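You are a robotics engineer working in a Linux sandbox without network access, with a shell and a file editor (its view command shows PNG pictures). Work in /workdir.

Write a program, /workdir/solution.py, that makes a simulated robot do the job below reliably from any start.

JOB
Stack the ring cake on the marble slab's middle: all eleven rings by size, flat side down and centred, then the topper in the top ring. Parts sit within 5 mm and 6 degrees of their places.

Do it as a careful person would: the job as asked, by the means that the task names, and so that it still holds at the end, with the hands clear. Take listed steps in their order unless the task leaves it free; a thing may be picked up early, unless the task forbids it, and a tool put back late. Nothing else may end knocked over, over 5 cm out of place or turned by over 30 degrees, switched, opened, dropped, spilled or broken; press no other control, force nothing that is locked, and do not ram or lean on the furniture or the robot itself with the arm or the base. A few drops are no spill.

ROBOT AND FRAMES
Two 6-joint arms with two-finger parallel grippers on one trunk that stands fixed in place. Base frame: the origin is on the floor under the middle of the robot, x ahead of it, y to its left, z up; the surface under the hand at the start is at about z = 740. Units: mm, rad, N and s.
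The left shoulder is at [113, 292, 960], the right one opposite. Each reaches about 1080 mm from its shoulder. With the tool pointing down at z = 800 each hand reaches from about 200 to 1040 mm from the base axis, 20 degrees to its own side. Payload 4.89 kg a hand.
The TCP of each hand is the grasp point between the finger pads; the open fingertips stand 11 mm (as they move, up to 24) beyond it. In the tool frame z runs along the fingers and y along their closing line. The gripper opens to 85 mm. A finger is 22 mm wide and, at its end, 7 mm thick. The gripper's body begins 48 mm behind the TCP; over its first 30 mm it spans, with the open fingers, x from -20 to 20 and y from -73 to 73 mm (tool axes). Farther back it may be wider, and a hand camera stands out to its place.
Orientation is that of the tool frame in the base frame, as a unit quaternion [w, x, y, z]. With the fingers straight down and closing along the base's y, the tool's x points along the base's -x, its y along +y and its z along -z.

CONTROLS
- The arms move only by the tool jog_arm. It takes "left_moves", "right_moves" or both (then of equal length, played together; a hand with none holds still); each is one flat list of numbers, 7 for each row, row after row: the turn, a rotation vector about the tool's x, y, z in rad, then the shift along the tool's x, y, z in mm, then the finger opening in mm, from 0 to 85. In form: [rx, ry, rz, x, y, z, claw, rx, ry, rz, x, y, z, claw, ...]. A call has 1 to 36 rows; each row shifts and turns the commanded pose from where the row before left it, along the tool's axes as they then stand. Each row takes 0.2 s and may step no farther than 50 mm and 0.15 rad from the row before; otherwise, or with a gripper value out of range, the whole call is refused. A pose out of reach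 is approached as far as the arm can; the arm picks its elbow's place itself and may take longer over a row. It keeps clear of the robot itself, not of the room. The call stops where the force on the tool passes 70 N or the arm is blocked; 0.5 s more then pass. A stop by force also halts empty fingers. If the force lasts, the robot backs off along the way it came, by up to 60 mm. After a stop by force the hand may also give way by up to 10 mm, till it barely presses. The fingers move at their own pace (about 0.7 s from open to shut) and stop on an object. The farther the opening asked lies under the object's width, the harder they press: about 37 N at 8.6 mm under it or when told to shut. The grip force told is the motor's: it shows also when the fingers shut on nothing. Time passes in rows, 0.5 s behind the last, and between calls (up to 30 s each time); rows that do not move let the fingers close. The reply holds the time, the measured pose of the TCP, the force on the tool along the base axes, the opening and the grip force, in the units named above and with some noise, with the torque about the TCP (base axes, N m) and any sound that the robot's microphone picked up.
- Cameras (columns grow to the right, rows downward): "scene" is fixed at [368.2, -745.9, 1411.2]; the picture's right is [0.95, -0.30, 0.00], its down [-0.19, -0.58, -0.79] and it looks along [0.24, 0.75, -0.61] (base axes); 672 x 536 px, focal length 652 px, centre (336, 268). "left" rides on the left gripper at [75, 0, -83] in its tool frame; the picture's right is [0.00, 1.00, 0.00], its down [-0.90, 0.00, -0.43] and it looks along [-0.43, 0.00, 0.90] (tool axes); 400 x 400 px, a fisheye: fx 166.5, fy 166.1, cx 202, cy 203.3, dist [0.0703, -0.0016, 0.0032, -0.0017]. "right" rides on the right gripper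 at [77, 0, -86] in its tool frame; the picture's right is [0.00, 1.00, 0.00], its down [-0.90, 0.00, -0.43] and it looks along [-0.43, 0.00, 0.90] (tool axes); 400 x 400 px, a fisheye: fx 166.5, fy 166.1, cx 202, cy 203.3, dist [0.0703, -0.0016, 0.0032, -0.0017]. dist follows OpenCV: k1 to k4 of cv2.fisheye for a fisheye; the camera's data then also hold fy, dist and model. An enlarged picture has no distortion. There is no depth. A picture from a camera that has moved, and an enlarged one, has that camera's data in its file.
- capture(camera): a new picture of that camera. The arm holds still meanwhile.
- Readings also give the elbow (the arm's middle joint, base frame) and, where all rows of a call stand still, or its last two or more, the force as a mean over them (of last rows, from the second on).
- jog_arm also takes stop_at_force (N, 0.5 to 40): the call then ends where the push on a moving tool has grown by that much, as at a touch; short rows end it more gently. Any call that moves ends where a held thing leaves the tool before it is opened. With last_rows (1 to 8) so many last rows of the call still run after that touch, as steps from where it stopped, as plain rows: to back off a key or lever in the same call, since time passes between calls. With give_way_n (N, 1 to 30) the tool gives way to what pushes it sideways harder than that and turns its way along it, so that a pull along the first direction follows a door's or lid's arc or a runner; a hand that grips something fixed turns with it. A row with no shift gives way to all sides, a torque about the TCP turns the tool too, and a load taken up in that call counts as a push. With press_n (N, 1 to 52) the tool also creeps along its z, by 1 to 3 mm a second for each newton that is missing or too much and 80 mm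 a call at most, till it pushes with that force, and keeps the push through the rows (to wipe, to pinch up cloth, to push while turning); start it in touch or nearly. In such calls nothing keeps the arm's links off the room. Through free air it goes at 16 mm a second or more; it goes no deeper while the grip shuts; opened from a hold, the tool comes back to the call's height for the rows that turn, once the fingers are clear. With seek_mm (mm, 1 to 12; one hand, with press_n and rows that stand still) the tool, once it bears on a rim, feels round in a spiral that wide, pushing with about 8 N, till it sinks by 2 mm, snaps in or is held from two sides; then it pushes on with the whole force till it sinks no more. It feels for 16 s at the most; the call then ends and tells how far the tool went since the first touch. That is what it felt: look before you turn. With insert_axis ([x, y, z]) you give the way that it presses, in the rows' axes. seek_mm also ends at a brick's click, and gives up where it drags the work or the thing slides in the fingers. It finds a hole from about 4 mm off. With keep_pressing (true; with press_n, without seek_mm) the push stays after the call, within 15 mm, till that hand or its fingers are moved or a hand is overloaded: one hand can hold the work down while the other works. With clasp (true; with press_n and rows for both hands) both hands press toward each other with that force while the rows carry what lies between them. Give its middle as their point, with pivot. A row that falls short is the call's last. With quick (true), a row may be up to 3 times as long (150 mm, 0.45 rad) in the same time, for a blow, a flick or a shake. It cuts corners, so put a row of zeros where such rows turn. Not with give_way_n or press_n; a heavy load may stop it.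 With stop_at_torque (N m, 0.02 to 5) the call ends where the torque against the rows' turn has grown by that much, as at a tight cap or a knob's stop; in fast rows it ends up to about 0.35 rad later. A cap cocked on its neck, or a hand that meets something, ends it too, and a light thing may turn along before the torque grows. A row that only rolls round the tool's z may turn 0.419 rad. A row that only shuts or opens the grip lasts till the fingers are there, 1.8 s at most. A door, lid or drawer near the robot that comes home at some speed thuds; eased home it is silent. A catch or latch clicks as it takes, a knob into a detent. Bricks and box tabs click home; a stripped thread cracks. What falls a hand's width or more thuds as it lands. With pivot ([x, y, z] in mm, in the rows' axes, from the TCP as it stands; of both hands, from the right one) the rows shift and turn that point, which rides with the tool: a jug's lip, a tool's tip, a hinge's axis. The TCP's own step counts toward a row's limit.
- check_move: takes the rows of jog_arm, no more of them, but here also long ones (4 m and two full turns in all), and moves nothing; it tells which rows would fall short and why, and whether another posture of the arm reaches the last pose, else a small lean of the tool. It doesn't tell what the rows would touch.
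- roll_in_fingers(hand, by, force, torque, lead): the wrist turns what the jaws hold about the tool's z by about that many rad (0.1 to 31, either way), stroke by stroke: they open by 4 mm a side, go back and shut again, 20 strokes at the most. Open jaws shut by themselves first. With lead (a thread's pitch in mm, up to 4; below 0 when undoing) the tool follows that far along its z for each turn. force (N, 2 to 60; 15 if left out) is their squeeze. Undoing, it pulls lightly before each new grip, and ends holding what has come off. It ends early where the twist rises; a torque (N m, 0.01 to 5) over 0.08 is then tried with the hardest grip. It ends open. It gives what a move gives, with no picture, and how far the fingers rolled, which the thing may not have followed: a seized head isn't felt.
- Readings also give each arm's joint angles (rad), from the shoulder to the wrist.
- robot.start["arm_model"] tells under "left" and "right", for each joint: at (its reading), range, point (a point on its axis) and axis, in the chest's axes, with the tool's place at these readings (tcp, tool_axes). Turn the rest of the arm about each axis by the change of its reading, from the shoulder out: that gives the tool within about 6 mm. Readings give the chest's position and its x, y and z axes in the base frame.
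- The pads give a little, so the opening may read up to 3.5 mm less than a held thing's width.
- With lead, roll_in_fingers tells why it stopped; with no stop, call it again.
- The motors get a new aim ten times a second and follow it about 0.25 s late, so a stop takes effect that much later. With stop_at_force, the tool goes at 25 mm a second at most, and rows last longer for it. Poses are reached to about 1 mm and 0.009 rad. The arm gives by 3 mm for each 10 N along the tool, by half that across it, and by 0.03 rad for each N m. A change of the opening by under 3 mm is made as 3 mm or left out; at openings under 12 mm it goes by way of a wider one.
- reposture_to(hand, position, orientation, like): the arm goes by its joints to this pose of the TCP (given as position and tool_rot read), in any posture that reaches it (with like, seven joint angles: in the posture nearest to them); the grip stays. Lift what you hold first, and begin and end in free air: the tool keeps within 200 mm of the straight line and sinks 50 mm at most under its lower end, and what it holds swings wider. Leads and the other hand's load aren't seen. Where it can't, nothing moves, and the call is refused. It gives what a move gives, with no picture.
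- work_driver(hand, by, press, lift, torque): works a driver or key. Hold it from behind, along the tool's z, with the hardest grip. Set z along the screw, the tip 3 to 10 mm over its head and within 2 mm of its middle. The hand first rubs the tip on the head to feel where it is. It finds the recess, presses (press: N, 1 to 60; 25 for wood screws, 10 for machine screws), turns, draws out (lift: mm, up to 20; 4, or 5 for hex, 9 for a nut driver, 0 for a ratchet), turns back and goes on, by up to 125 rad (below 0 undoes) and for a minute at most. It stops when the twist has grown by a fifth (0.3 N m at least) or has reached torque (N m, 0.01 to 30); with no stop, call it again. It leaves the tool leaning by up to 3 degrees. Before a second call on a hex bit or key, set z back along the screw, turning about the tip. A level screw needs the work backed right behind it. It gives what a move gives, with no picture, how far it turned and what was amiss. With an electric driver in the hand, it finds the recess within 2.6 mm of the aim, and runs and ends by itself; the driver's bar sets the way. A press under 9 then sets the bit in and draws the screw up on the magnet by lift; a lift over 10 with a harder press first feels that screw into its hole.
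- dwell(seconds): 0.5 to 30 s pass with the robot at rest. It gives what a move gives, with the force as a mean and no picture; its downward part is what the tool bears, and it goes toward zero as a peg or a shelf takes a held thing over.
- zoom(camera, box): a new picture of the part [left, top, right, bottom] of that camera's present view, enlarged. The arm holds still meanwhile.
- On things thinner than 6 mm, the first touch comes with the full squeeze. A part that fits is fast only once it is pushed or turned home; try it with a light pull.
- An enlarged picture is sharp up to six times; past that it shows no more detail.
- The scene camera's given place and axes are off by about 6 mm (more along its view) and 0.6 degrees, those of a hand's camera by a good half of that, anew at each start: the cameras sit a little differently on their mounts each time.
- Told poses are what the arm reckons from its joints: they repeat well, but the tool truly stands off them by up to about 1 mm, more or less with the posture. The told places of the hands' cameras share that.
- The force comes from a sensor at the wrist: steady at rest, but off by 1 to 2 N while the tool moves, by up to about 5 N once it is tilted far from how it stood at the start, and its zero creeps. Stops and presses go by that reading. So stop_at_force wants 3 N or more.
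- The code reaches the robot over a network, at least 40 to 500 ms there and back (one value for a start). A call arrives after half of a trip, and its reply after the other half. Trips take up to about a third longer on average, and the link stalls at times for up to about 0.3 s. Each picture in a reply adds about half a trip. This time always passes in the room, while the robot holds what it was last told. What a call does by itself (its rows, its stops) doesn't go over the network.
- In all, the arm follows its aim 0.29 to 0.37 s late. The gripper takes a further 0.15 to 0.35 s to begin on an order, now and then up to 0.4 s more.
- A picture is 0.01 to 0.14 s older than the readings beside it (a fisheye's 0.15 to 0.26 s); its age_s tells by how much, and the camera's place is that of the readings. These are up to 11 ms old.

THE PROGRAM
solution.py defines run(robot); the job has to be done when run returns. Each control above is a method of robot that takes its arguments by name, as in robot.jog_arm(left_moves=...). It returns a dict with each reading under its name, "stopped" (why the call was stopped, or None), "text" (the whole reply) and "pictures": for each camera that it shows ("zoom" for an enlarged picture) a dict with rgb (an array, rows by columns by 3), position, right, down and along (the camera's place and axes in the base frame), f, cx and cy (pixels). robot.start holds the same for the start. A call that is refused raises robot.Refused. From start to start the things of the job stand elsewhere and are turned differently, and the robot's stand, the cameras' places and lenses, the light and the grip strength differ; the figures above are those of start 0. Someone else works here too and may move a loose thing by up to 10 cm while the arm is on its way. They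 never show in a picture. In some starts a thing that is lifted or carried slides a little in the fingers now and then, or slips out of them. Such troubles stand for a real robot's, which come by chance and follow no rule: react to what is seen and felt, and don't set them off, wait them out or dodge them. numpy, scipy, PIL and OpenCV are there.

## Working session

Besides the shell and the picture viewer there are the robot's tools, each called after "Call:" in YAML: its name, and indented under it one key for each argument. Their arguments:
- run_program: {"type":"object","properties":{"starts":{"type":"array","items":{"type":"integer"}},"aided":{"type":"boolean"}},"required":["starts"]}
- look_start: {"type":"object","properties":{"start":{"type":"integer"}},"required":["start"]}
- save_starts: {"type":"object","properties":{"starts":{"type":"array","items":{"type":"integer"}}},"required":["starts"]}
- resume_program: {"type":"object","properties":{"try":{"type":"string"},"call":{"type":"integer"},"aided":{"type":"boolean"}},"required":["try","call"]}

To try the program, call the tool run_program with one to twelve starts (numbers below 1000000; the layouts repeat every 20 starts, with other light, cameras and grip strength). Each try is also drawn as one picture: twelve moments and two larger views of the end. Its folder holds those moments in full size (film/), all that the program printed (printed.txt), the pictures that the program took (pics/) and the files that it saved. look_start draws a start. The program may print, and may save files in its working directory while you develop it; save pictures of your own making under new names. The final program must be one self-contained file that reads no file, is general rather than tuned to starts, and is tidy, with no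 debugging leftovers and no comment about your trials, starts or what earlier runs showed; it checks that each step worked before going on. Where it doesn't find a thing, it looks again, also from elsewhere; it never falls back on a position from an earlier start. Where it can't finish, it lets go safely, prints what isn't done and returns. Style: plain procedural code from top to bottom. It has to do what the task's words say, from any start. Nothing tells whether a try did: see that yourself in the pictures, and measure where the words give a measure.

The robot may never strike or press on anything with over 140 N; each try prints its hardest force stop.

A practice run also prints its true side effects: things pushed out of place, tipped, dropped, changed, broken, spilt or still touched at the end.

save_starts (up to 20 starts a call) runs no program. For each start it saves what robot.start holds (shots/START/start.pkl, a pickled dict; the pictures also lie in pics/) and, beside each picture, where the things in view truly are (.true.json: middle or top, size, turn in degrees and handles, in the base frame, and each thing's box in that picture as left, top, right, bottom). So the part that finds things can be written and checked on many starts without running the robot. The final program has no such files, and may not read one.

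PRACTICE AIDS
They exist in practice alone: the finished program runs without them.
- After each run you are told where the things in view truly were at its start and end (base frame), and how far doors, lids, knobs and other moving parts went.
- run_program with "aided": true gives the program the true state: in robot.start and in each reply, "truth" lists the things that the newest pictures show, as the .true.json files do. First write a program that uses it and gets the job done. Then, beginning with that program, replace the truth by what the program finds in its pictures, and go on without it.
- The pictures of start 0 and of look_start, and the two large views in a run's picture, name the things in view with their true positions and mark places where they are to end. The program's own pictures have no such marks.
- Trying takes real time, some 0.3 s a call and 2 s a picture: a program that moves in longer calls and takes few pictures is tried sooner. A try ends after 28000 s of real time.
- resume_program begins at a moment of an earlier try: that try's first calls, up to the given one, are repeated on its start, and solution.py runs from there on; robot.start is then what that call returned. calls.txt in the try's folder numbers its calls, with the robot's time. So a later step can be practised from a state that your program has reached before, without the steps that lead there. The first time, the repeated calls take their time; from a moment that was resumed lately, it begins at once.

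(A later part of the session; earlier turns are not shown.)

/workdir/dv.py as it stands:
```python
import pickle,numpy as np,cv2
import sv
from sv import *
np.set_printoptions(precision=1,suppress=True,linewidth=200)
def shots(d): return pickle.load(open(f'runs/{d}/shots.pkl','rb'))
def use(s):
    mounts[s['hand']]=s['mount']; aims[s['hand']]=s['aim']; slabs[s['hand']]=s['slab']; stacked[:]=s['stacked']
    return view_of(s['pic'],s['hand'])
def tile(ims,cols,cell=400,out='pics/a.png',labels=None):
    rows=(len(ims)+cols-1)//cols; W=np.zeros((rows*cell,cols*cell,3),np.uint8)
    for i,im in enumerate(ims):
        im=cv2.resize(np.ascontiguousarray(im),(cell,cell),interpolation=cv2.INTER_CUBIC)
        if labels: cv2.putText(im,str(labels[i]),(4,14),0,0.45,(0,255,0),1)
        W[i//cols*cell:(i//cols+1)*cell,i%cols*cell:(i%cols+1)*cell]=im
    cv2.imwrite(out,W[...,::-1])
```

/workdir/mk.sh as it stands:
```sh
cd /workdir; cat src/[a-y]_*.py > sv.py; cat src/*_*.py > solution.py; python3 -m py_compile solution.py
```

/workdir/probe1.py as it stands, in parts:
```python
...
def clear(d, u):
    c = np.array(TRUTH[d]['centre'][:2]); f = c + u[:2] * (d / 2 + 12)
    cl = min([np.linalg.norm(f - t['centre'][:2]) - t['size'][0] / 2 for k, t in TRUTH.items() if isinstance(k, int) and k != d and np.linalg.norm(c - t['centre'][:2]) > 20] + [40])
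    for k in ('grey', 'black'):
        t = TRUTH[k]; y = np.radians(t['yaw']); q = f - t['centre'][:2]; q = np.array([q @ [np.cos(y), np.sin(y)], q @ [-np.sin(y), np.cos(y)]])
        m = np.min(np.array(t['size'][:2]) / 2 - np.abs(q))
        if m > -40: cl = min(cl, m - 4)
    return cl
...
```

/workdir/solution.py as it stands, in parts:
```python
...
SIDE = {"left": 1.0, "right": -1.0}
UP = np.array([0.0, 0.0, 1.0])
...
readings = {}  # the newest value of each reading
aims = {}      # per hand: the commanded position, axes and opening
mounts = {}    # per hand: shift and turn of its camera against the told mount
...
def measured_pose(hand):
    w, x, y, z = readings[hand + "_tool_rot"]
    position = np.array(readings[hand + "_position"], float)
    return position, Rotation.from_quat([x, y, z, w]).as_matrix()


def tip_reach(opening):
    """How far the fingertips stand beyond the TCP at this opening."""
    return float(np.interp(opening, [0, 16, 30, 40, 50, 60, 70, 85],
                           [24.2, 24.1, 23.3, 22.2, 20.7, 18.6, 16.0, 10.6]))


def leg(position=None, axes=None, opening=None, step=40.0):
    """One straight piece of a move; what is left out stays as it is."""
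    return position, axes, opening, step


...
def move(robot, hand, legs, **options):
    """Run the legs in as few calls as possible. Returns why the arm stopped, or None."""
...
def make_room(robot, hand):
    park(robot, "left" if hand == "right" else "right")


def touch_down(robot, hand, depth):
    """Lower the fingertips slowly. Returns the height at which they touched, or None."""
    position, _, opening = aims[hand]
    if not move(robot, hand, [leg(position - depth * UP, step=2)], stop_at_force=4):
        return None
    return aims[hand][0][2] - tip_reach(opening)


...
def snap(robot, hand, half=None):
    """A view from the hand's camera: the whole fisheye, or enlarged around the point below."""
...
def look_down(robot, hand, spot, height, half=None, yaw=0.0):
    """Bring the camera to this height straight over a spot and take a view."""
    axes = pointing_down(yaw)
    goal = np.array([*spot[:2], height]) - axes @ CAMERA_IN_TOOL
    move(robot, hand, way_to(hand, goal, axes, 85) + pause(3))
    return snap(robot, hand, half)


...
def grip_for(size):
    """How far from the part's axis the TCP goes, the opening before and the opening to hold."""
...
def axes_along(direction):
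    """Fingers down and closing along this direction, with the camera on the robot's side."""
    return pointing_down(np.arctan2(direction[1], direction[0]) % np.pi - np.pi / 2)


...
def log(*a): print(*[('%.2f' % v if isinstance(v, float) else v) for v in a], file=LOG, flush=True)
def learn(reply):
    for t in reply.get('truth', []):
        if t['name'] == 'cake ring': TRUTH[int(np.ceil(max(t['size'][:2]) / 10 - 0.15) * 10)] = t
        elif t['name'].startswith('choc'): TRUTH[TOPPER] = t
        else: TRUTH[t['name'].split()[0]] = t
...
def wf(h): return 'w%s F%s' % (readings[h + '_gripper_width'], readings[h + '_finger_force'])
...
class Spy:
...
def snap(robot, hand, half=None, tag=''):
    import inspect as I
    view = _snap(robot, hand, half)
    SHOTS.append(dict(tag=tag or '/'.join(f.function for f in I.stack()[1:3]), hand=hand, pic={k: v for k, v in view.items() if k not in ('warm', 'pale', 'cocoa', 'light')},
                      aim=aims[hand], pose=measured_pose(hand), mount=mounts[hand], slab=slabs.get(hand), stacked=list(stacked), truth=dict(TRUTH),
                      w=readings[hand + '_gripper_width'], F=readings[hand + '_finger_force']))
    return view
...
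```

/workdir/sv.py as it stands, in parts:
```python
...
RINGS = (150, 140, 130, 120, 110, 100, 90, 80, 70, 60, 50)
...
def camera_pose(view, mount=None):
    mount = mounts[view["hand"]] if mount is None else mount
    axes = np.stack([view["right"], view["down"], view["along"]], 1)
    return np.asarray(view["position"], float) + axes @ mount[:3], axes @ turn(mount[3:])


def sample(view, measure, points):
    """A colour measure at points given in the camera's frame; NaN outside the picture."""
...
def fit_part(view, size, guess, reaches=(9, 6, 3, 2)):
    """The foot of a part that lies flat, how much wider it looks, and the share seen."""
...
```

```bash
cd /workdir; awk '/^def survey/{f=1} f' runs/014_start1/solution.py | sed -n '6,40p' | head -34; for d in runs/014_start1 runs/014_start6; do f=$d/log.txt; [ -f $f ] || f=$d/printed.txt; echo $d; cut -c1-130 $f | head -42; done
```

```text
runs/014_start1

== left 150 13 yaw 90.0
210 w15.2 F9.3|w14.1 F4.9|w14.1 F4.2|w13.7 F3.7|w22.9 F0.1|
207 w15.2 F9.1|w14.1 F6.3|w14.1 F4.1|w20.0 F0.1|w14.8 F4.3|
204 w14.8 F8.8|w14.1 F2.2|w14.1 F2.7|w14.1 F2.2|w14.1 F2.5|
201 w15.2 F6.7|w14.4 F5.4|w14.1 F4.0|w14.1 F3.9|w13.7 F3.8|
198 w14.4 F6.4|w14.1 F4.7|w13.7 F4.5|w13.7 F3.1|w13.3 F3.2|
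195 w22.9 F0.1*STOP*|w13.7 F0.7|w14.1 F3.6|w13.7 F2.5|w13.7 F2.2|
192 w13.7 F1.2|w13.7 F0.9|w13.7 F1.4|w13.7 F0.7|w13.7 F0.3|
189 w14.4 F3.8|w13.7 F2.9|w13.7 F2.7|w13.7 F1.9|w13.7 F2.0|
186 w14.8 F6.0|w14.1 F4.2|w13.7 F3.4|w13.7 F3.0|w13.7 F2.6|
183 w14.4 F7.6|w13.7 F28.1|w14.4 F3.0|w14.1 F2.9|w14.1 F3.6|
180 w15.2 F9.5|w14.1 F4.4|w13.7 F3.9|w11.5 F0.0|w13.7 F9.5|
177 w11.8 F28.4|w14.1 F1.1|w14.1 F1.5|w13.7 F1.5|w13.7 F1.3|
174 w13.7 F2.1|w13.3 F2.4|w13.3 F1.2|w13.3 F1.3|w13.3 F0.7|
171 w13.3 F0.0|w13.3 F0.1|w13.3 F0.0|w13.3 F0.0|w13.3 F0.0|
168 w13.7 F1.1|w13.3 F0.2|w13.3 F0.4|w13.3 F0.3|w13.3 F0.0|
165 w20.4 F0.0|w14.1 F1.8|w14.1 F1.6|w13.7 F1.6|w13.7 F0.8|
162 w14.4 F4.2|w14.1 F3.4|w13.7 F2.4|w13.7 F1.9|w13.7 F2.2|

== right 120 13 yaw -150.0
200 w15.2 F10.1|w14.1 F4.5|w14.1 F4.8|w14.1 F5.1|w14.1 F4.3|
203 w15.2 F10.6|w14.4 F4.4|w14.4 F4.2|w14.4 F4.3|w14.4 F4.5|
206 w15.5 F11.3|w14.4 F6.4|w14.4 F2.7|w14.4 F3.8|w14.4 F3.6|
209 w15.2 F10.6|w14.4 F6.3|w14.1 F3.4|w14.4 F2.7|w14.4 F3.3|
212 w15.2 F9.3|w14.1 F4.4|w14.1 F3.5|w13.3 F28.5|w14.4 F2.6|
215 w14.4 F3.0|w14.1 F2.0|w14.1 F2.0|w14.1 F1.7|w13.7 F1.8|
218 w14.8 F4.9|w14.1 F3.2|w14.1 F2.7|w13.7 F2.3|w13.7 F2.6|
221 w14.1 F3.4|w11.5 F0.1|w14.1 F3.4|w14.1 F2.4|w13.7 F2.5|
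224 w14.4 F5.8|w13.7 F3.8|w13.3 F3.3|w13.3 F3.7|w13.3 F2.8|
227 w14.8 F4.0|w14.4 F2.6|w14.1 F2.5|w13.7 F2.4|w13.7 F2.5|
230 w14.4 F4.4|w14.1 F3.3|w13.7 F2.5|w13.7 F2.4|w13.7 F2.1|
233 w20.4 F1.3*STOP*|w14.1 F2.2|w22.9 F0.0|w13.7 F9.8|w14.4 F1.9|
236 w14.1 F2.3|w13.7 F2.2|w13.7 F1.3|w13.3 F0.9|w13.3 F1.3|
239 w15.2 F0.1|w13.7 F2.3|w13.3 F2.3|w13.3 F1.4|w13.3 F1.7|
242 w14.4 F6.1|w12.9 F28.5|w14.1 F1.5|w13.7 F1.8|w13.7 F1.3|
245 w14.4 F4.1|w14.1 F2.9|w13.7 F2.6|w13.7 F2.0|w13.7 F1.9|
248 w16.3 F0.1|w14.1 F2.2|w14.1 F2.1|w14.1 F1.8|w13.7 F1.5|
runs/014_start6

== left 150 13 yaw 88.0
212 w14.1 F7.6|w13.7 F4.5|w13.2 F4.5|w13.2 F3.5|w13.2 F4.0|
209 w15.1 F12.6|w14.1 F6.4|w19.1 F2.1|w14.5 F4.7|w14.1 F3.8|
206 w14.7 F13.1|w14.1 F6.2|w22.9 F0.1|w14.1 F3.3|w13.7 F2.8|
203 w14.5 F5.7|w13.7 F3.9|w13.7 F3.6|w13.7 F2.8|w13.7 F2.3|
200 w21.2 F0.0|w13.7 F14.2|w14.5 F4.1|w14.1 F2.7|w13.7 F2.4|
197 w14.1 F4.1|w13.7 F2.9|w13.2 F2.3|w13.2 F2.2|w13.2 F1.9|
194 w13.2 F0.4|w13.2 F0.4|w13.2 F0.4|w13.2 F0.0|w13.2 F0.9|
191 w13.2 F0.0|w13.2 F0.7|w13.2 F0.5|w13.2 F0.0|w13.2 F0.5|
188 w14.1 F2.3|w13.7 F1.8|w13.7 F0.9|w13.7 F0.8|w13.7 F1.3|
185 w22.9 F0.1*STOP*|w14.1 F0.0|w11.5 F38.9|w14.1 F1.8|w14.1 F1.4|
182 w14.1 F5.4|w13.7 F2.8|w13.7 F2.7|w13.7 F2.0|w13.7 F2.7|
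179 w22.5 F0.0|w13.7 F4.0|w13.2 F2.9|w13.7 F3.5|w13.7 F3.1|
176 w18.9 F1.2*STOP*|w13.7 F2.3|w13.2 F1.4|w13.2 F1.6|w13.2 F1.4|
173 w13.7 F0.8|w13.7 F0.8|w13.7 F0.8|w13.7 F0.6|w13.7 F0.8|
170 w13.2 F0.1|w13.2 F0.1|w13.2 F0.2|w13.2 F0.1|w13.2 F0.0|
167 w22.9 F0.1*STOP*|w13.7 F2.4|w13.7 F1.7|w13.2 F2.0|w13.2 F1.5|
164 w14.1 F8.5|w22.5 F0.1|w13.7 F3.9|w13.7 F2.8|w13.7 F2.7|

== right 120 13 yaw -150.0
200 w14.7 F11.2|w14.1 F5.7|w14.1 F6.5|w14.1 F6.6|w14.1 F6.5|
203 w14.7 F13.2|w14.1 F6.9|w14.1 F6.5|w14.1 F5.8|w14.1 F7.4|
206 w14.5 F11.2|w14.1 F6.4|w22.9 F0.0|w14.1 F2.3|w13.7 F1.1|
209 w22.9 F0.0|w13.7 F2.7|w13.2 F2.0|w13.2 F1.7|w13.2 F1.9|
212 w13.7 F0.9|w13.7 F0.2|w13.7 F0.8|w13.7 F0.5|w13.7 F0.3|
215 w13.7 F0.8|w13.7 F1.1|w13.7 F0.5|w13.7 F0.2|w13.7 F0.9|
218 w13.2 F12.8|w12.0 F8.6|w13.7 F0.1|w14.5 F0.2|w14.1 F14.1|
221 w14.1 F4.5|w13.7 F2.8|w13.7 F2.2|w13.7 F2.3|w13.2 F2.4|
224 w14.5 F8.1|w22.9 F0.0|w12.8 F0.0|w14.1 F3.3|w13.7 F2.5|
227 w22.9 F1.0|w13.7 F2.2|w13.7 F1.7|w13.7 F0.8|w13.7 F1.1|
230 w14.1 F2.4|w13.7 F1.2|w13.7 F0.8|w13.7 F1.0|w13.7 F0.9|
233 w13.7 F3.4|w13.2 F1.9|w13.2 F0.9|w13.2 F1.1|w13.2 F0.9|
236 w13.7 F2.3|w13.7 F1.2|w13.7 F1.2|w13.2 F1.3|w13.2 F1.2|
239 w14.1 F23.2*STOP*|w20.4 F1.3|w13.7 F2.5|w13.2 F1.8|w13.2 F1.8|
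242 w18.1 F2.1*STOP*|w19.9 F1.0|w11.5 F38.9|w13.7 F1.4|w13.7 F0.7|
245 w14.1 F4.5|w13.2 F2.3|w13.2 F2.3|w13.2 F2.1|w12.8 F0.6|
248 w13.2 F1.3|w12.8 F0.3|w12.8 F0.6|w12.8 F0.6|w12.8 F0.7|
```

```bash
cd /workdir; sed -n '1,/^def trial/p' probe1.py | sed '$d' > probe_common.py; cat > probe2.py <<'E'
def trial(robot, hand, d, closed, gap, n):
    t = TRUTH[d]; foot = np.array([*t['centre'][:2], 744.])
    us = [np.array([np.cos(a), np.sin(a), 0]) for a in np.radians(t['yaw'] + 22.5 * np.arange(16))]
    us = [u for u in us if clear(d, u) > 17]; u = us[n % len(us)]
    offset, opening, _ = grip_for(d)
    axes = axes_along(u); spot = foot + offset * u
    move(robot, hand, [leg(aims[hand][0] + 30 * UP), leg(spot + (30 + tip_reach(opening)) * UP, axes, opening), leg(spot + (5 + tip_reach(opening)) * UP, step=10)])
    floor = touch_down(robot, hand, 12)
    p = np.array([*spot[:2], floor + gap + tip_reach(closed)])
    st = move(robot, hand, [leg(p), leg(opening=opening - 6), leg(opening=closed)])
    o = '%d cmd %.1f gap %.1f floor %.1f: %s%s' % (d, closed, gap, floor, wf(hand), ' STOP' if st else '')
    for s in range(7):
        readings.update(robot.dwell(seconds=0.5)); o += '|' + wf(hand)
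    move(robot, hand, [leg(opening=opening), leg(p + 30 * UP)])
    snap(robot, hand); log(o)
def run(robot):
    learn(robot.start); robot = Spy(robot); readings.update(robot.start)
    for hand in SIDE:
        aims[hand] = (*measured_pose(hand), 85.0); mounts[hand] = np.zeros(6)
    for hand, ds in (('right', (140, 120, 110)), ('left', (150, 130, 100))):
        make_room(robot, hand); look_down(robot, hand, (680, SIDE[hand] * 290), 1080)
        for d in ds:
            for n, gap in enumerate((4, 4, 2, 2, 0, -0.7)): trial(robot, hand, d, 13, gap, n)
E
sh mk.sh; cat probe_common.py probe2.py >> solution.py
```

```text
(no output)
```

Call:
run_program:
  starts: [6]
  aided: true

```text
start 6: the program ran to its end; ended at 698 s after 438 calls; force stops 0; side effects: cake ring2 broken; cake ring3 broken; cake ring4 broken; picture: runs/020_start6/film.png
truly, at the start (base frame, mm): marble cake slab middle [751.0, -24.0, 749.0], turned -80.0 degrees; cake ring middle [845.0, 339.0, 752.0], turned 88.0 degrees; cake ring middle [848.0, -371.0, 752.0], turned 130.0 degrees; cake ring middle [718.0, 213.0, 752.0], turned 168.0 degrees; cake ring middle [718.0, -231.0, 752.0], turned -150.0 degrees; cake ring middle [864.0, -221.0, 752.0], turned -110.0 degrees; cake ring middle [883.0, 178.0, 752.0], turned -24.0 degrees; cake ring middle [713.0, -405.0, 752.0], turned -30.0 degrees; cake ring middle [677.0, 380.0, 752.0], turned -59.0 degrees; cake ring middle [845.0, 339.0, 752.0], turned 48.0 degrees; cake ring middle [848.0, -371.0, 752.0], turned 90.0 degrees; cake ring middle [718.0, 213.0, 752.0], turned 128.0 degrees; chocolate topper middle [663.0, -321.0, 765.0], turned 90.0 degrees; grey baking sheet middle [786.0, 281.0, 744.0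], turned -92.0 degrees; black baking sheet middle [788.0, -305.0, 744.0], turned -90.0 degrees
truly, at the end (base frame, mm): marble cake slab middle [751.0, -24.0, 749.0], turned -80.0 degrees; cake ring middle [843.0, 341.0, 752.0], turned 90.0 degrees; cake ring middle [848.0, -371.0, 752.0], turned 130.0 degrees; cake ring middle [756.0, 213.0, 753.0], turned 170.0 degrees; cake ring middle [743.0, -253.0, 752.0], turned -150.0 degrees; cake ring middle [874.0, -201.0, 752.0], turned -125.0 degrees; cake ring middle [883.0, 177.0, 752.0], turned -23.0 degrees; cake ring middle [715.0, -405.0, 752.0], turned -30.0 degrees; cake ring middle [677.0, 380.0, 752.0], turned -59.0 degrees; cake ring middle [846.0, 339.0, 752.0], turned 48.0 degrees; cake ring middle [850.0, -371.0, 752.0], turned 90.0 degrees; cake ring middle [747.0, 203.0, 752.0], turned 126.0 degrees; chocolate topper middle [665.0, -321.0, 765.0], turned 90.0 degrees; grey baking sheet middle [786.0, 280.0, 744.0], turned -92.0 degrees; ring cake leaflet middle [1066.0, -32.0, 873.0], turned -89.0 degrees; black baking sheet middle [790.0, -305.0, 744.0], turned -90.0 degrees
```

```bash
cd /workdir; for d in runs/020_*; do cat $d/log.txt | sed 's/cmd 13.0 //; s/floor 7//; s/w//g'; done
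```

```text
140 gap 4.0 44.8: 14.7 F13.2|14.1 F6.6|14.1 F6.2|14.1 F7.2|14.1 F7.6|14.1 F7.3|14.1 F7.1|14.1 F7.2
140 gap 4.0 44.8: 14.1 F7.0|14.1 F6.7|14.1 F6.4|14.1 F6.6|14.1 F5.9|14.1 F6.4|14.1 F6.7|14.1 F6.5
140 gap 2.0 44.9: 15.5 F15.7|14.1 F10.1|14.1 F5.6|14.1 F6.6|14.1 F6.1|14.1 F5.8|14.1 F6.1|14.1 F6.3
140 gap 2.0 45.0: 14.7 F13.2|14.1 F5.6|14.1 F5.6|14.1 F5.9|14.1 F5.6|14.1 F5.7|14.1 F5.3|14.1 F5.9
140 gap 0.0 45.0: 15.5 F15.5|14.5 F6.6|14.1 F5.9|14.1 F5.1|14.1 F5.2|14.1 F5.4|14.5 F5.9|14.5 F5.8
140 gap -0.7 45.0: 14.7 F13.0|14.5 F4.8|14.5 F6.1|14.5 F5.6|14.5 F5.6|14.5 F5.5|14.5 F4.8|14.5 F4.9
120 gap 4.0 44.9: 14.7 F14.1|14.1 F6.1|14.1 F5.7|14.1 F5.9|14.1 F6.8|14.1 F6.3|14.1 F5.7|14.1 F6.1
120 gap 4.0 44.8: 14.5 F13.9|14.1 F5.2|14.1 F5.5|14.1 F5.9|14.1 F5.5|14.1 F5.9|14.1 F5.6|14.1 F5.6
120 gap 2.0 44.8: 14.1 F8.2|14.1 F4.5|14.5 F5.4|14.5 F4.7|14.5 F4.6|14.1 F4.3|14.5 F5.3|14.5 F4.8
120 gap 2.0 44.9: 14.7 F7.6|14.1 F6.1|14.1 F5.9|14.1 F6.0|14.1 F5.6|14.1 F5.4|14.1 F5.9|14.1 F5.5
120 gap 0.0 44.8: 14.1 F6.2|14.1 F5.1|14.1 F5.4|14.1 F5.5|14.1 F5.9|14.1 F4.9|14.1 F5.8|14.1 F5.6
120 gap -0.7 45.0: 14.1 F7.4|14.1 F5.9|22.9 F0.0|14.1 F2.5|14.1 F2.2|14.1 F2.0|14.1 F2.2|14.1 F1.3
110 gap 4.0 45.1: 14.7 F13.7|14.1 F6.0|14.1 F5.9|14.1 F5.7|14.1 F6.2|14.1 F5.9|14.1 F6.1|14.1 F6.0
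110 gap 4.0 45.1: 14.5 F12.8|14.1 F6.5|14.1 F6.5|14.1 F6.6|14.1 F6.7|14.1 F6.4|14.1 F6.2|11.5 F39.8
110 gap 2.0 45.1: 14.7 F5.6 STOP|13.7 F5.8|13.7 F5.4|13.7 F5.1|13.7 F5.0|13.7 F5.2|13.7 F5.4|13.7 F5.2
110 gap 2.0 45.1: 13.2 F6.3 STOP|12.8 F0.1|13.7 F1.1|13.7 F1.4|13.7 F1.0|13.7 F1.4|13.7 F1.1|13.7 F0.5
110 gap 0.0 45.2: 14.5 F6.4|14.1 F4.6|14.1 F4.0|14.1 F4.1|14.1 F4.5|14.1 F4.1|14.1 F4.5|14.5 F4.3
110 gap -0.7 44.8: 13.7 F4.9|20.8 F1.9|13.2 F0.7|13.2 F1.0|13.2 F0.4|13.2 F0.6|13.2 F0.4|13.2 F0.9
150 gap 4.0 44.1: 15.5 F19.6|14.1 F7.1|14.1 F6.5|14.1 F6.7|14.1 F6.9|14.1 F7.2|14.1 F7.1|14.1 F6.7
150 gap 4.0 44.1: 14.1 F6.4|14.1 F6.7|14.1 F6.0|14.1 F7.1|14.1 F6.8|14.1 F7.1|14.1 F6.6|14.1 F6.7
150 gap 2.0 44.3: 15.1 F14.6|14.1 F6.1|14.1 F5.9|14.1 F5.6|14.1 F5.5|14.1 F5.9|14.1 F6.0|14.1 F5.5
150 gap 2.0 44.2: 15.1 F14.9|14.1 F6.5|14.1 F6.2|14.1 F6.8|14.1 F5.9|14.1 F6.2|14.1 F6.5|14.1 F6.0
150 gap 0.0 44.3: 15.5 F15.9|14.5 F5.3|14.5 F6.0|14.5 F5.5|14.5 F5.6|14.1 F5.7|14.5 F6.0|14.5 F6.1
150 gap -0.7 44.1: 15.1 F14.6|14.5 F6.3|14.5 F6.1|14.5 F5.9|14.5 F5.5|14.5 F5.9|14.5 F6.3|14.5 F6.1
130 gap 4.0 44.2: 14.7 F14.7|14.1 F7.8|14.1 F6.8|14.1 F7.0|14.1 F6.9|14.1 F6.1|14.1 F6.7|14.1 F6.8
130 gap 4.0 44.3: 14.7 F13.4|14.1 F5.5|14.1 F5.8|14.1 F5.5|14.1 F5.4|14.1 F5.3|14.1 F5.9|14.1 F5.9
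130 gap 2.0 43.9: 14.1 F7.8|14.1 F7.2|14.1 F6.4|14.1 F5.9|14.1 F9.8|14.1 F3.7|13.7 F3.7|13.7 F3.0
130 gap 2.0 44.0: 15.1 F0.0 STOP|13.7 F5.8|13.7 F5.3|13.7 F4.3|13.7 F4.2|13.7 F4.1|13.7 F4.6|13.2 F4.5
130 gap 0.0 44.2: 12.8 F3.2 STOP|13.2 F2.3|13.7 F1.7|13.7 F2.3|13.7 F2.4|13.7 F1.9|13.2 F1.7|13.2 F2.4
130 gap -0.7 44.0: 14.5 F5.9 STOP|13.7 F3.7|13.7 F3.5|13.7 F2.2|13.7 F2.6|13.7 F2.9|13.7 F3.1|13.7 F3.0
100 gap 4.0 43.9: 14.5 F4.5|14.5 F4.8|14.5 F5.2|14.5 F5.0|14.5 F5.1|14.5 F5.1|14.5 F4.8|14.5 F5.2
100 gap 4.0 44.0: 14.1 F7.0|14.1 F6.8|14.1 F7.1|14.1 F6.4|14.1 F6.8|14.1 F6.4|14.1 F6.5|14.1 F6.7
100 gap 2.0 44.1: 14.7 F13.1|14.5 F5.2|14.5 F6.0|14.5 F5.7|14.5 F5.4|14.5 F5.3|14.5 F5.0|14.5 F5.2
100 gap 2.0 44.2: 14.7 F13.9|14.1 F6.6|14.1 F6.7|14.1 F6.1|14.1 F6.3|14.1 F6.2|14.1 F6.7|14.1 F7.3
100 gap 0.0 44.1: 15.1 F14.5|14.1 F6.7|14.1 F6.6|14.1 F6.1|14.1 F6.7|14.1 F6.9|14.1 F6.0|14.1 F6.4
100 gap -0.7 44.1: 14.5 F4.2|14.5 F5.1|14.5 F5.0|14.5 F5.0|14.5 F4.4|14.5 F5.3|14.5 F4.7|14.5 F4.8
```

```bash
cd /workdir; cat > probe3.py <<'E'
def trial(robot, hand, d, closed, lift, ph, n):
    snap(robot, hand)
    t = TRUTH[d]; foot = np.array([*t['centre'][:2], 744.])
    if t['tilt'] > 1: return
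    us = [np.array([np.cos(a), np.sin(a), 0]) for a in np.radians(t['yaw'] + ph + 22.5 * np.arange(16))]
    us = [u for u in us if clear(d, u) > 17]
    if not us: return
    u = us[(3 * n) % len(us)]
    offset, opening, _ = grip_for(d)
    axes = axes_along(u); spot = foot + offset * u
    move(robot, hand, [leg(aims[hand][0] + 30 * UP), leg(spot + (30 + tip_reach(opening)) * UP, axes, opening), leg(spot + (5 + tip_reach(opening)) * UP, step=10)])
    floor = touch_down(robot, hand, 12)
    p = np.array([*spot[:2], floor + 1.0 + tip_reach(closed)])
    st = move(robot, hand, [leg(p), leg(opening=opening - 6), leg(opening=closed)] + ([leg(p + 4 * UP), leg(p + lift * UP, step=10)] if lift else []))
    o = '%d cmd %.1f ph %d %s: %s%s' % (d, closed, ph, 'AIR' if lift else 'sup', wf(hand), ' STOP' if st else '')
    for s in (1, 5, 5, 5, 5):
        readings.update(robot.dwell(seconds=s)); o += '|' + wf(hand)
    snap(robot, hand); t = TRUTH[d]; o += ' tilt %d dz %d' % (t['tilt'], t['centre'][2] - 752)
    if t['centre'][2] > 757: move(robot, hand, [leg(p + 8 * UP, step=11), leg(p + 2.5 * UP, step=3.3), leg(), leg(opening=opening), leg(), leg(p + 50 * UP, step=12)])
    else: move(robot, hand, [leg(opening=opening), leg(p + 50 * UP)])
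    snap(robot, hand); log(o, np.array(TRUTH[d]['centre'][:2]) - foot[:2])
def run(robot):
    learn(robot.start); robot = Spy(robot); readings.update(robot.start)
    for hand in SIDE:
        aims[hand] = (*measured_pose(hand), 85.0); mounts[hand] = np.zeros(6)
    for hand, ds in (('right', (120, 110, 90)), ('left', (130, 100))):
        make_room(robot, hand); look_down(robot, hand, (680, SIDE[hand] * 290), 1080)
        for d in ds:
            for n, c in enumerate(((13, 25, 0), (13, 25, 6), (12, 0, 0), (12, 0, 9), (13, 0, 6), (13, 25, 3))): trial(robot, hand, d, *c, n)
E
sh mk.sh; cat probe_common.py probe3.py >> solution.py
```

```text
(no output)
```

Call:
run_program:
  starts: [7]
  aided: true

```text
start 7: the program ran to its end; ended at 1047 s after 366 calls; force stops 0; side effects: cake ring5 broken; cake ring3 broken; cake ring4 broken; cake ring6 broken; picture: runs/021_start7/film.png
truly, at the start (base frame, mm): marble cake slab middle [546.0, -78.0, 749.0], turned -83.0 degrees; cake ring middle [695.0, 290.0, 752.0], turned 91.0 degrees; cake ring middle [698.0, -421.0, 752.0], turned 130.0 degrees; cake ring middle [574.0, 157.0, 752.0], turned 171.0 degrees; cake ring middle [568.0, -281.0, 752.0], turned -150.0 degrees; cake ring middle [714.0, -271.0, 752.0], turned -110.0 degrees; cake ring middle [723.0, 140.0, 752.0], turned -69.0 degrees; cake ring middle [563.0, -455.0, 752.0], turned -30.0 degrees; cake ring middle [549.0, 316.0, 752.0], turned 11.0 degrees; cake ring middle [695.0, 290.0, 752.0], turned 51.0 degrees; cake ring middle [698.0, -421.0, 752.0], turned 90.0 degrees; cake ring middle [574.0, 157.0, 752.0], turned 131.0 degrees; chocolate topper middle [513.0, -371.0, 765.0], turned 90.0 degrees; grey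 baking sheet middle [639.0, 228.0, 744.0], turned -89.0 degrees; black baking sheet middle [638.0, -355.0, 744.0], turned -90.0 degrees; ring cake leaflet middle [918.0, -148.0, 873.0], turned -91.0 degrees
truly, at the end (base frame, mm): marble cake slab middle [546.0, -78.0, 749.0], turned -83.0 degrees; cake ring middle [696.0, 290.0, 752.0], turned 91.0 degrees; cake ring middle [698.0, -421.0, 752.0], turned 130.0 degrees; cake ring middle [563.0, 160.0, 752.0], turned 176.0 degrees; cake ring middle [571.0, -283.0, 750.0], turned -148.0 degrees; cake ring middle [687.0, -286.0, 752.0], turned -101.0 degrees; cake ring middle [725.0, 154.0, 752.0], turned -61.0 degrees; cake ring middle [565.0, -467.0, 752.0], turned -29.0 degrees; cake ring middle [549.0, 316.0, 752.0], turned 11.0 degrees; cake ring middle [695.0, 290.0, 752.0], turned 51.0 degrees; cake ring middle [698.0, -421.0, 752.0], turned 90.0 degrees; cake ring middle [574.0, 159.0, 752.0], turned 130.0 degrees; chocolate topper middle [513.0, -371.0, 765.0], turned 90.0 degrees; grey baking sheet middle [639.0, 228.0, 744.0], turned -89.0 degrees; black baking sheet middle [638.0, -355.0, 744.0], turned -90.0 degrees; ring cake leaflet middle [918.0, -148.0, 873.0], turned -91.0 degrees
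```

```bash
cd /workdir; for d in runs/021_*; do cat $d/log.txt | sed 's/cmd //; s/w//g'; done
```

```text
120 13.0 ph 0 AIR: 14.1 F4.3|14.4 F4.7|14.4 F4.9|14.4 F5.3|14.4 F4.8|14.4 F5.2 tilt 0 dz 25 [0. 0.]
120 13.0 ph 6 AIR: 12.2 F0.1|13.1 F0.0|13.1 F0.1|13.1 F0.1|13.1 F0.1|13.1 F0.1 tilt 0 dz 0 [ 0. -3.]
120 12.0 ph 0 sup: 13.1 F10.1|13.1 F7.6|13.1 F6.9|13.1 F7.8|13.1 F7.3|13.1 F7.7 tilt 0 dz 0 [4. 1.]
120 12.0 ph 9 sup: 12.2 F0.1|12.2 F0.3|12.2 F0.1|12.2 F0.0|12.2 F0.1|12.2 F0.1 tilt 1 dz -3 [3. 4.]
120 13.0 ph 6 sup: 14.7 F13.2|14.1 F5.8|14.1 F5.0|14.1 F5.3|14.1 F5.4|14.1 F5.1 tilt 1 dz -2 [-5.  0.]
120 13.0 ph 3 AIR: 17.9 F1.4 STOP|12.8 F0.1|12.8 F0.0|12.8 F0.0|12.8 F0.1|12.8 F0.0 tilt 1 dz -2 [ 1. -4.]
110 13.0 ph 0 AIR: 14.4 F4.3|14.4 F5.5|14.4 F4.5|14.4 F4.9|14.4 F4.5|14.4 F5.0 tilt 0 dz 25 [0. 0.]
110 13.0 ph 6 AIR: 14.1 F6.4|14.1 F5.4|12.8 F0.0|12.8 F0.0|12.8 F0.0|12.8 F0.1 tilt 0 dz 0 [3. 0.]
110 12.0 ph 0 sup: 13.1 F8.4|12.5 F6.4|12.8 F5.2|12.8 F5.4|12.8 F5.8|12.8 F5.1 tilt 0 dz 0 [-14.  -8.]
110 12.0 ph 9 sup: 14.1 F9.6 STOP|12.8 F4.4|13.1 F3.7|13.1 F3.8|13.1 F3.6|13.1 F4.3 tilt 0 dz 0 [-14. -11.]
110 13.0 ph 6 sup: 14.4 F7.0|13.4 F4.6|13.4 F4.2|13.4 F4.5|13.4 F4.2|13.4 F4.5 tilt 0 dz 0 [0. 0.]
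110 13.0 ph 3 AIR: 14.1 F4.4|14.1 F4.1|14.4 F5.4|14.1 F4.9|14.4 F4.7|14.1 F5.1 tilt 6 dz 22 [-2.  4.]
90 13.0 ph 0 AIR: 14.4 F4.4|14.4 F4.3|14.4 F4.4|14.4 F5.1|14.4 F4.4|14.4 F4.7 tilt 0 dz 25 [0. 0.]
90 13.0 ph 6 AIR: 14.4 F7.2|14.4 F6.5|14.1 F6.2|14.1 F6.2|14.1 F6.3|14.1 F6.3 tilt 0 dz 24 [0. 0.]
90 12.0 ph 0 sup: 13.4 F7.1|13.4 F6.9|13.4 F6.4|13.4 F6.5|13.4 F6.6|13.4 F6.8 tilt 0 dz 0 [-1.  2.]
90 12.0 ph 9 sup: 12.8 F15.9|14.1 F7.3|12.5 F3.9|12.5 F4.4|12.5 F4.3|12.5 F4.5 tilt 0 dz 0 [ 11. -12.]
90 13.0 ph 6 sup: 14.1 F3.9|13.4 F2.0|13.4 F2.0|13.4 F2.0|13.4 F2.0|13.4 F1.5 tilt 0 dz 0 [-2.  1.]
90 13.0 ph 3 AIR: 14.4 F6.4|14.4 F5.9|14.4 F6.2|14.4 F6.3|14.4 F6.4|14.4 F6.8 tilt 1 dz 25 [-6. -3.]
130 13.0 ph 0 AIR: 14.1 F5.7|14.1 F5.8|14.1 F5.6|14.1 F4.8|14.1 F5.3|14.1 F5.8 tilt 1 dz 24 [0. 0.]
130 13.0 ph 6 AIR: 14.1 F4.7|14.1 F4.6|14.1 F4.4|13.4 F4.7|14.1 F5.3|13.4 F4.7 tilt 2 dz 23 [ 0. -1.]
130 12.0 ph 0 sup: 14.7 F17.3|13.4 F6.6|13.4 F7.4|13.4 F6.6|13.4 F6.9|13.4 F6.8 tilt 0 dz 0 [1. 0.]
130 12.0 ph 9 sup: 13.1 F5.7|13.1 F4.4|13.1 F4.4|13.1 F4.2|13.1 F3.8|13.1 F4.5 tilt 1 dz 0 [-4.  7.]
130 13.0 ph 6 sup: 14.4 F4.6 STOP|13.4 F3.6|13.4 F3.3|13.4 F3.1|13.4 F3.0|13.4 F2.8 tilt 0 dz 0 [-10.  -7.]
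130 13.0 ph 3 AIR: 14.1 F0.0|12.8 F0.2|12.8 F0.1|12.8 F0.0|12.8 F0.1|12.8 F0.0 tilt 0 dz 0 [2. 4.]
100 13.0 ph 0 AIR: 14.1 F5.8|14.1 F6.1|14.1 F5.7|14.1 F5.1|14.1 F5.4|14.1 F5.5 tilt 0 dz 24 [0. 1.]
100 13.0 ph 6 AIR: 14.1 F6.3|14.4 F4.7|14.4 F5.1|14.4 F5.1|14.4 F4.9|14.4 F4.9 tilt 1 dz 25 [1. 1.]
100 12.0 ph 0 sup: 13.1 F8.9|13.1 F7.9|13.1 F7.4|13.1 F7.7|13.4 F7.4|13.4 F7.4 tilt 0 dz 0 [1. 1.]
100 12.0 ph 9 sup: 13.4 F7.0|13.4 F7.0|13.4 F6.7|13.4 F6.5|13.4 F6.8|13.4 F7.1 tilt 1 dz 1 [4. 8.]
100 13.0 ph 6 sup: 14.4 F5.2|14.4 F5.0|14.4 F4.5|14.4 F4.0|14.4 F4.9|14.4 F4.0 tilt 0 dz 0 [-1.  4.]
100 13.0 ph 3 AIR: 14.1 F5.7|13.1 F0.1|13.1 F0.0|13.1 F0.0|13.1 F0.1|13.1 F0.1 tilt 0 dz 0 [-3. -1.]
```

```bash
cd /workdir; cat runs/015_start*/log.txt | python3 -c "
import sys,re,collections
B=collections.defaultdict(list)
for l in sys.stdin:
    m=re.match(r'(\w+) (\d+) cmd ([\d.]+) ph (\d+): (.*) tilt (\d+) dz (\S+) (.*)-> \[(.*?)\] \[(.*?)\]',l)
    if not m: continue
    ph=int(m[4]); sh=[float(x) for x in m[10].split()]; d=(sh[0]**2+sh[1]**2)**.5
    B[ph].append(('DROP' if float(m[7])<20 else '')+('T%s'%m[6] if int(m[6])>7 else '')+'%.0f'%d)
    if float(m[7])<20 or int(m[6])>7: print(l[:150].strip())
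for k in sorted(B): print(k,' '.join(B[k]))
"
```

```text
left 150 cmd 12 ph 9: w13.7 F6.6|w13.3 F6.0|w13.3 F5.5|w13.3 F5.6| tilt 26 dz 54.0 w13.7 F4.0*STOP*| -> [150.0, 150.0] [ 0. -2.  0.] 2.0 0
left 150 cmd 12 ph 9: w11.2 F0.1*STOP*|w11.5 F0.0|w11.5 F0.0|w11.5 F0.1|w11.5 F0.0| tilt 0 dz 0.0 w12.1 F0.2| -> [150.0, 150.0] [ -8. -13.  -4.] 5.0 0
left 100 cmd 11 ph 7: w13.3 F10.9|w13.3 F10.5|w13.3 F10.9|w13.3 F10.2| tilt 11 dz 71.0 w13.3 F11.7| -> [100.0, 100.0] [0. 0. 0.] 1.0 0
right 140 cmd 11.5 ph 8: w13.2 F4.2|w13.2 F4.0|w13.2 F3.7|w13.2 F3.8| tilt 10 dz 73.0 w12.8 F3.7| -> [140.0, 140.0] [ 3. -2.  0.] 3.0 0
left 150 cmd 12 ph 3: w14.0 F4.9|w14.0 F4.9|w14.0 F4.8|w14.0 F5.8| tilt 23 dz 55.0 w14.0 F4.5*STOP*| -> [150.0, 150.0] [1. 0. 0.] -1.0 0
left 150 cmd 11.5 ph 10: w13.2 F5.0|w13.2 F5.7|w13.2 F5.0|w13.2 F5.3| tilt 23 dz 55.0 w13.2 F4.8*STOP*| -> [150.0, 150.0] [1. 0. 0.] 1.0 0
left 100 cmd 11 ph 4: w11.2 F0.1*STOP*|w11.2 F0.1|w11.2 F0.0|w11.2 F0.0|w11.2 F0.0| tilt 0 dz 0.0 w11.2 F0.3| -> [100.0, 100.0] [-12. -10.  -4.] 3.0 0
right 120 cmd 12 ph 8: w12.2 F0.0*STOP*|w12.2 F0.2|w12.2 F0.1|w12.2 F0.2|w12.2 F0.1| tilt 0 dz 0.0 w12.2 F0.1| -> [120.0, 120.0] [-18.  29.  -2.] 6.0
right 120 cmd 11.5 ph 10: w9.6 F0.0*STOP*|w11.5 F0.0|w11.5 F0.1|w11.5 F0.0|w11.5 F0.1| tilt 2 dz 3.0 w12.2 F0.6| -> [120.0, 120.0] [22. 12.  0.] -4.0
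left 150 cmd 12 ph 0: w14.1 F0.0*STOP*|w11.2 F0.0|w11.2 F0.0|w11.2 F0.1|w11.2 F0.0| tilt 0 dz 0.0 w11.2 F1.2| -> [150.0, 150.0] [-26.   1.  -3.] 2.0 0
left 150 cmd 11.5 ph 6: w11.2 F0.1|w11.2 F0.0|w11.2 F0.1|w11.2 F0.2| tilt 0 dz 0.0 w11.2 F0.0| -> [150.0, 150.0] [ 5. -1.  0.] 0.0 0
0 6 1 0 1 DROP26 1
1 1 1 1 1 1 1 1 1 1 8 1 2
2 1 1 1 1 1 1 1 1 7 6 1 4
3 1 1 1 1 T231 1
4 1 1 5 1 1 0 DROP16 1 0 4
5 3 1 1 1 1 3 1 3 2 0 1 1
6 1 1 5 1 1 1 1 1 3 1 0 1 2 DROP5 1
7 6 2 5 0 1 1 1 T110 1 1 0
8 10 1 2 1 T104 DROP34
9 2 6 6 T262 1 2 DROP15 1 2 3 4 2 2 2
10 1 2 2 T231 1 9 DROP25
11 7 1 1 1 1 8 9 8
```

```bash
cd /workdir; python3 - <<'E'
from dv import *
S=shots('018_start1')
ims=[];lab=[]
for s in S:
    if s['tag']=='look_down/inspect' and len(ims)<11:
        v=use(s); eye,ax=camera_pose(v); d=RINGS[len(s['stacked'])]
        if lab and lab[-1][0]==d: continue
        t=s['truth'][d]; foot,_,_=fit_part(v,d,[*t['centre'][:2],744])
        a=np.radians(t['yaw'])+np.linspace(0,2*np.pi,1440,endpoint=False); r=np.arange(d/2+6,d/2-20,-0.3)
        P=foot+[0,0,11]+np.stack([r[:,None]*np.cos(a),r[:,None]*np.sin(a),0*r[:,None]*a],-1)
        v['rgbf']=v['rgb'].astype(np.float32)
        im=np.nan_to_num(sample(v,'rgbf',(P-eye)@ax)).astype(np.uint8).copy()
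        for k in range(16): im[:8,k*90]=(0,255,0)
        cv2.putText(im,str(d),(4,80),0,0.5,(0,255,0),1)
        ims.append(im);lab.append((d,))
cv2.imwrite('pics/a.png',np.vstack(ims)[...,::-1])
E
```

```text
(no output)
```

View /workdir/pics/a.png

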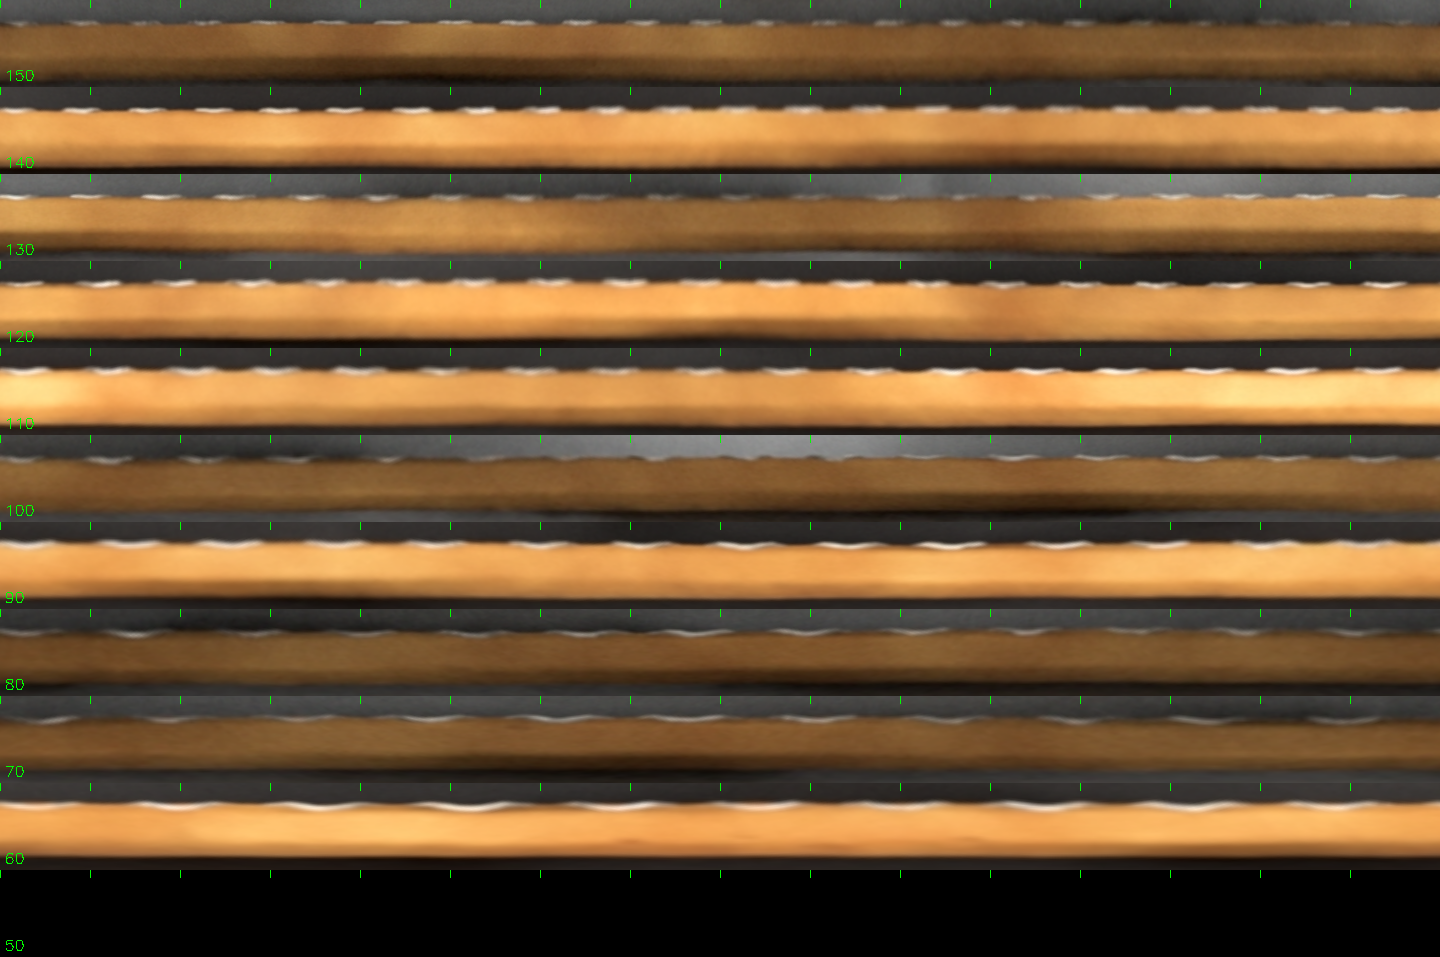

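```bash
cd /workdir; cat > probe4.py <<'E'
def trial(robot, hand, d, closed, then, ph, n):
    snap(robot, hand)
    t = TRUTH[d]; foot = np.array([*t['centre'][:2], 744.])
    if t['tilt'] > 1: return
    us = [np.array([np.cos(a), np.sin(a), 0]) for a in np.radians(t['yaw'] + ph + 22.5 * np.arange(16))]
    us = [u for u in us if clear(d, u) > 17]
    if not us: return
    u = us[(3 * n) % len(us)]
    offset, opening, _ = grip_for(d)
    axes = axes_along(u); spot = foot + offset * u
    move(robot, hand, [leg(aims[hand][0] + 30 * UP), leg(spot + (30 + tip_reach(opening)) * UP, axes, opening), leg(spot + (5 + tip_reach(opening)) * UP, step=10)])
    floor = touch_down(robot, hand, 12)
    p = np.array([*spot[:2], floor + 1.0 + tip_reach(closed)])
    st = move(robot, hand, [leg(p), leg(opening=opening - 6), leg(p + 0.2 * UP, opening=closed), leg(p + 0.4 * UP, opening=then), leg(), leg()])
    o = '%d cmd %.1f>%.1f ph %d: %s%s' % (d, closed, then, ph, wf(hand), ' STOP' if st else '')
    for s in range(9):
        readings.update(robot.dwell(seconds=0.5)); o += '|' + wf(hand)
    move(robot, hand, [leg(opening=opening), leg(p + 50 * UP)])
    snap(robot, hand); log(o, np.array(TRUTH[d]['centre'][:2]) - foot[:2])
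def run(robot):
    learn(robot.start); robot = Spy(robot); readings.update(robot.start)
    for hand in SIDE:
        aims[hand] = (*measured_pose(hand), 85.0); mounts[hand] = np.zeros(6)
    for hand, ds in (('right', (140, 120, 110)), ('left', (150, 130, 100))):
        make_room(robot, hand); look_down(robot, hand, (680, SIDE[hand] * 290), 1080)
        for d in ds:
            for n, c in enumerate(((13, 14.2, 6), (13, 14.2, 9), (12.2, 13.4, 6), (12.2, 13.4, 9), (13, 13, 6))): trial(robot, hand, d, *c, n)
E
sh mk.sh; cat probe_common.py probe4.py >> solution.py
```

```text
(no output)
```

Call:
run_program:
  starts: [1]
  aided: true

```text
start 1: the program ran to its end; ended at 598 s after 456 calls; force stops 0; side effects: cake ring0 broken; cake ring2 broken; cake ring5 broken; picture: runs/022_start1/film.png
truly, at the start (base frame, mm): marble cake slab middle [626.0, 20.0, 749.0], turned -87.0 degrees; cake ring middle [746.0, 375.0, 752.0], turned 90.0 degrees; cake ring middle [748.0, -321.0, 752.0], turned 130.0 degrees; cake ring middle [622.0, 245.0, 752.0], turned 170.0 degrees; cake ring middle [618.0, -181.0, 752.0], turned -150.0 degrees; cake ring middle [764.0, -171.0, 752.0], turned -110.0 degrees; cake ring middle [770.0, 225.0, 752.0], turned -70.0 degrees; cake ring middle [613.0, -355.0, 752.0], turned -30.0 degrees; cake ring middle [600.0, 405.0, 752.0], turned 10.0 degrees; cake ring middle [746.0, 375.0, 752.0], turned 50.0 degrees; cake ring middle [748.0, -321.0, 752.0], turned 90.0 degrees; cake ring middle [622.0, 245.0, 752.0], turned 130.0 degrees; chocolate topper middle [563.0, -271.0, 765.0], turned 90.0 degrees; grey baking sheet middle [688.0, 315.0, 744.0], turned -90.0 degrees; black baking sheet middle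 [688.0, -255.0, 744.0], turned -90.0 degrees
truly, at the end (base frame, mm): marble cake slab middle [626.0, 20.0, 749.0], turned -87.0 degrees; cake ring middle [734.0, 362.0, 752.0], turned 81.0 degrees; cake ring middle [751.0, -323.0, 752.0], turned 130.0 degrees; cake ring middle [617.0, 241.0, 752.0], turned 161.0 degrees; cake ring middle [638.0, -182.0, 752.0], turned -155.0 degrees; cake ring middle [758.0, -184.0, 752.0], turned -105.0 degrees; cake ring middle [751.0, 240.0, 752.0], turned -68.0 degrees; cake ring middle [613.0, -355.0, 752.0], turned -30.0 degrees; cake ring middle [600.0, 405.0, 752.0], turned 10.0 degrees; cake ring middle [745.0, 367.0, 752.0], turned 48.0 degrees; cake ring middle [748.0, -322.0, 752.0], turned 90.0 degrees; cake ring middle [621.0, 245.0, 752.0], turned 130.0 degrees; chocolate topper middle [563.0, -271.0, 765.0], turned 90.0 degrees; grey baking sheet middle [688.0, 315.0, 744.0], turned -90.0 degrees; ring cake leaflet middle [966.0, 15.0, 873.0], turned -92.0 degrees; black baking sheet middle [688.0, -255.0, 744.0], turned -90.0 degrees
```

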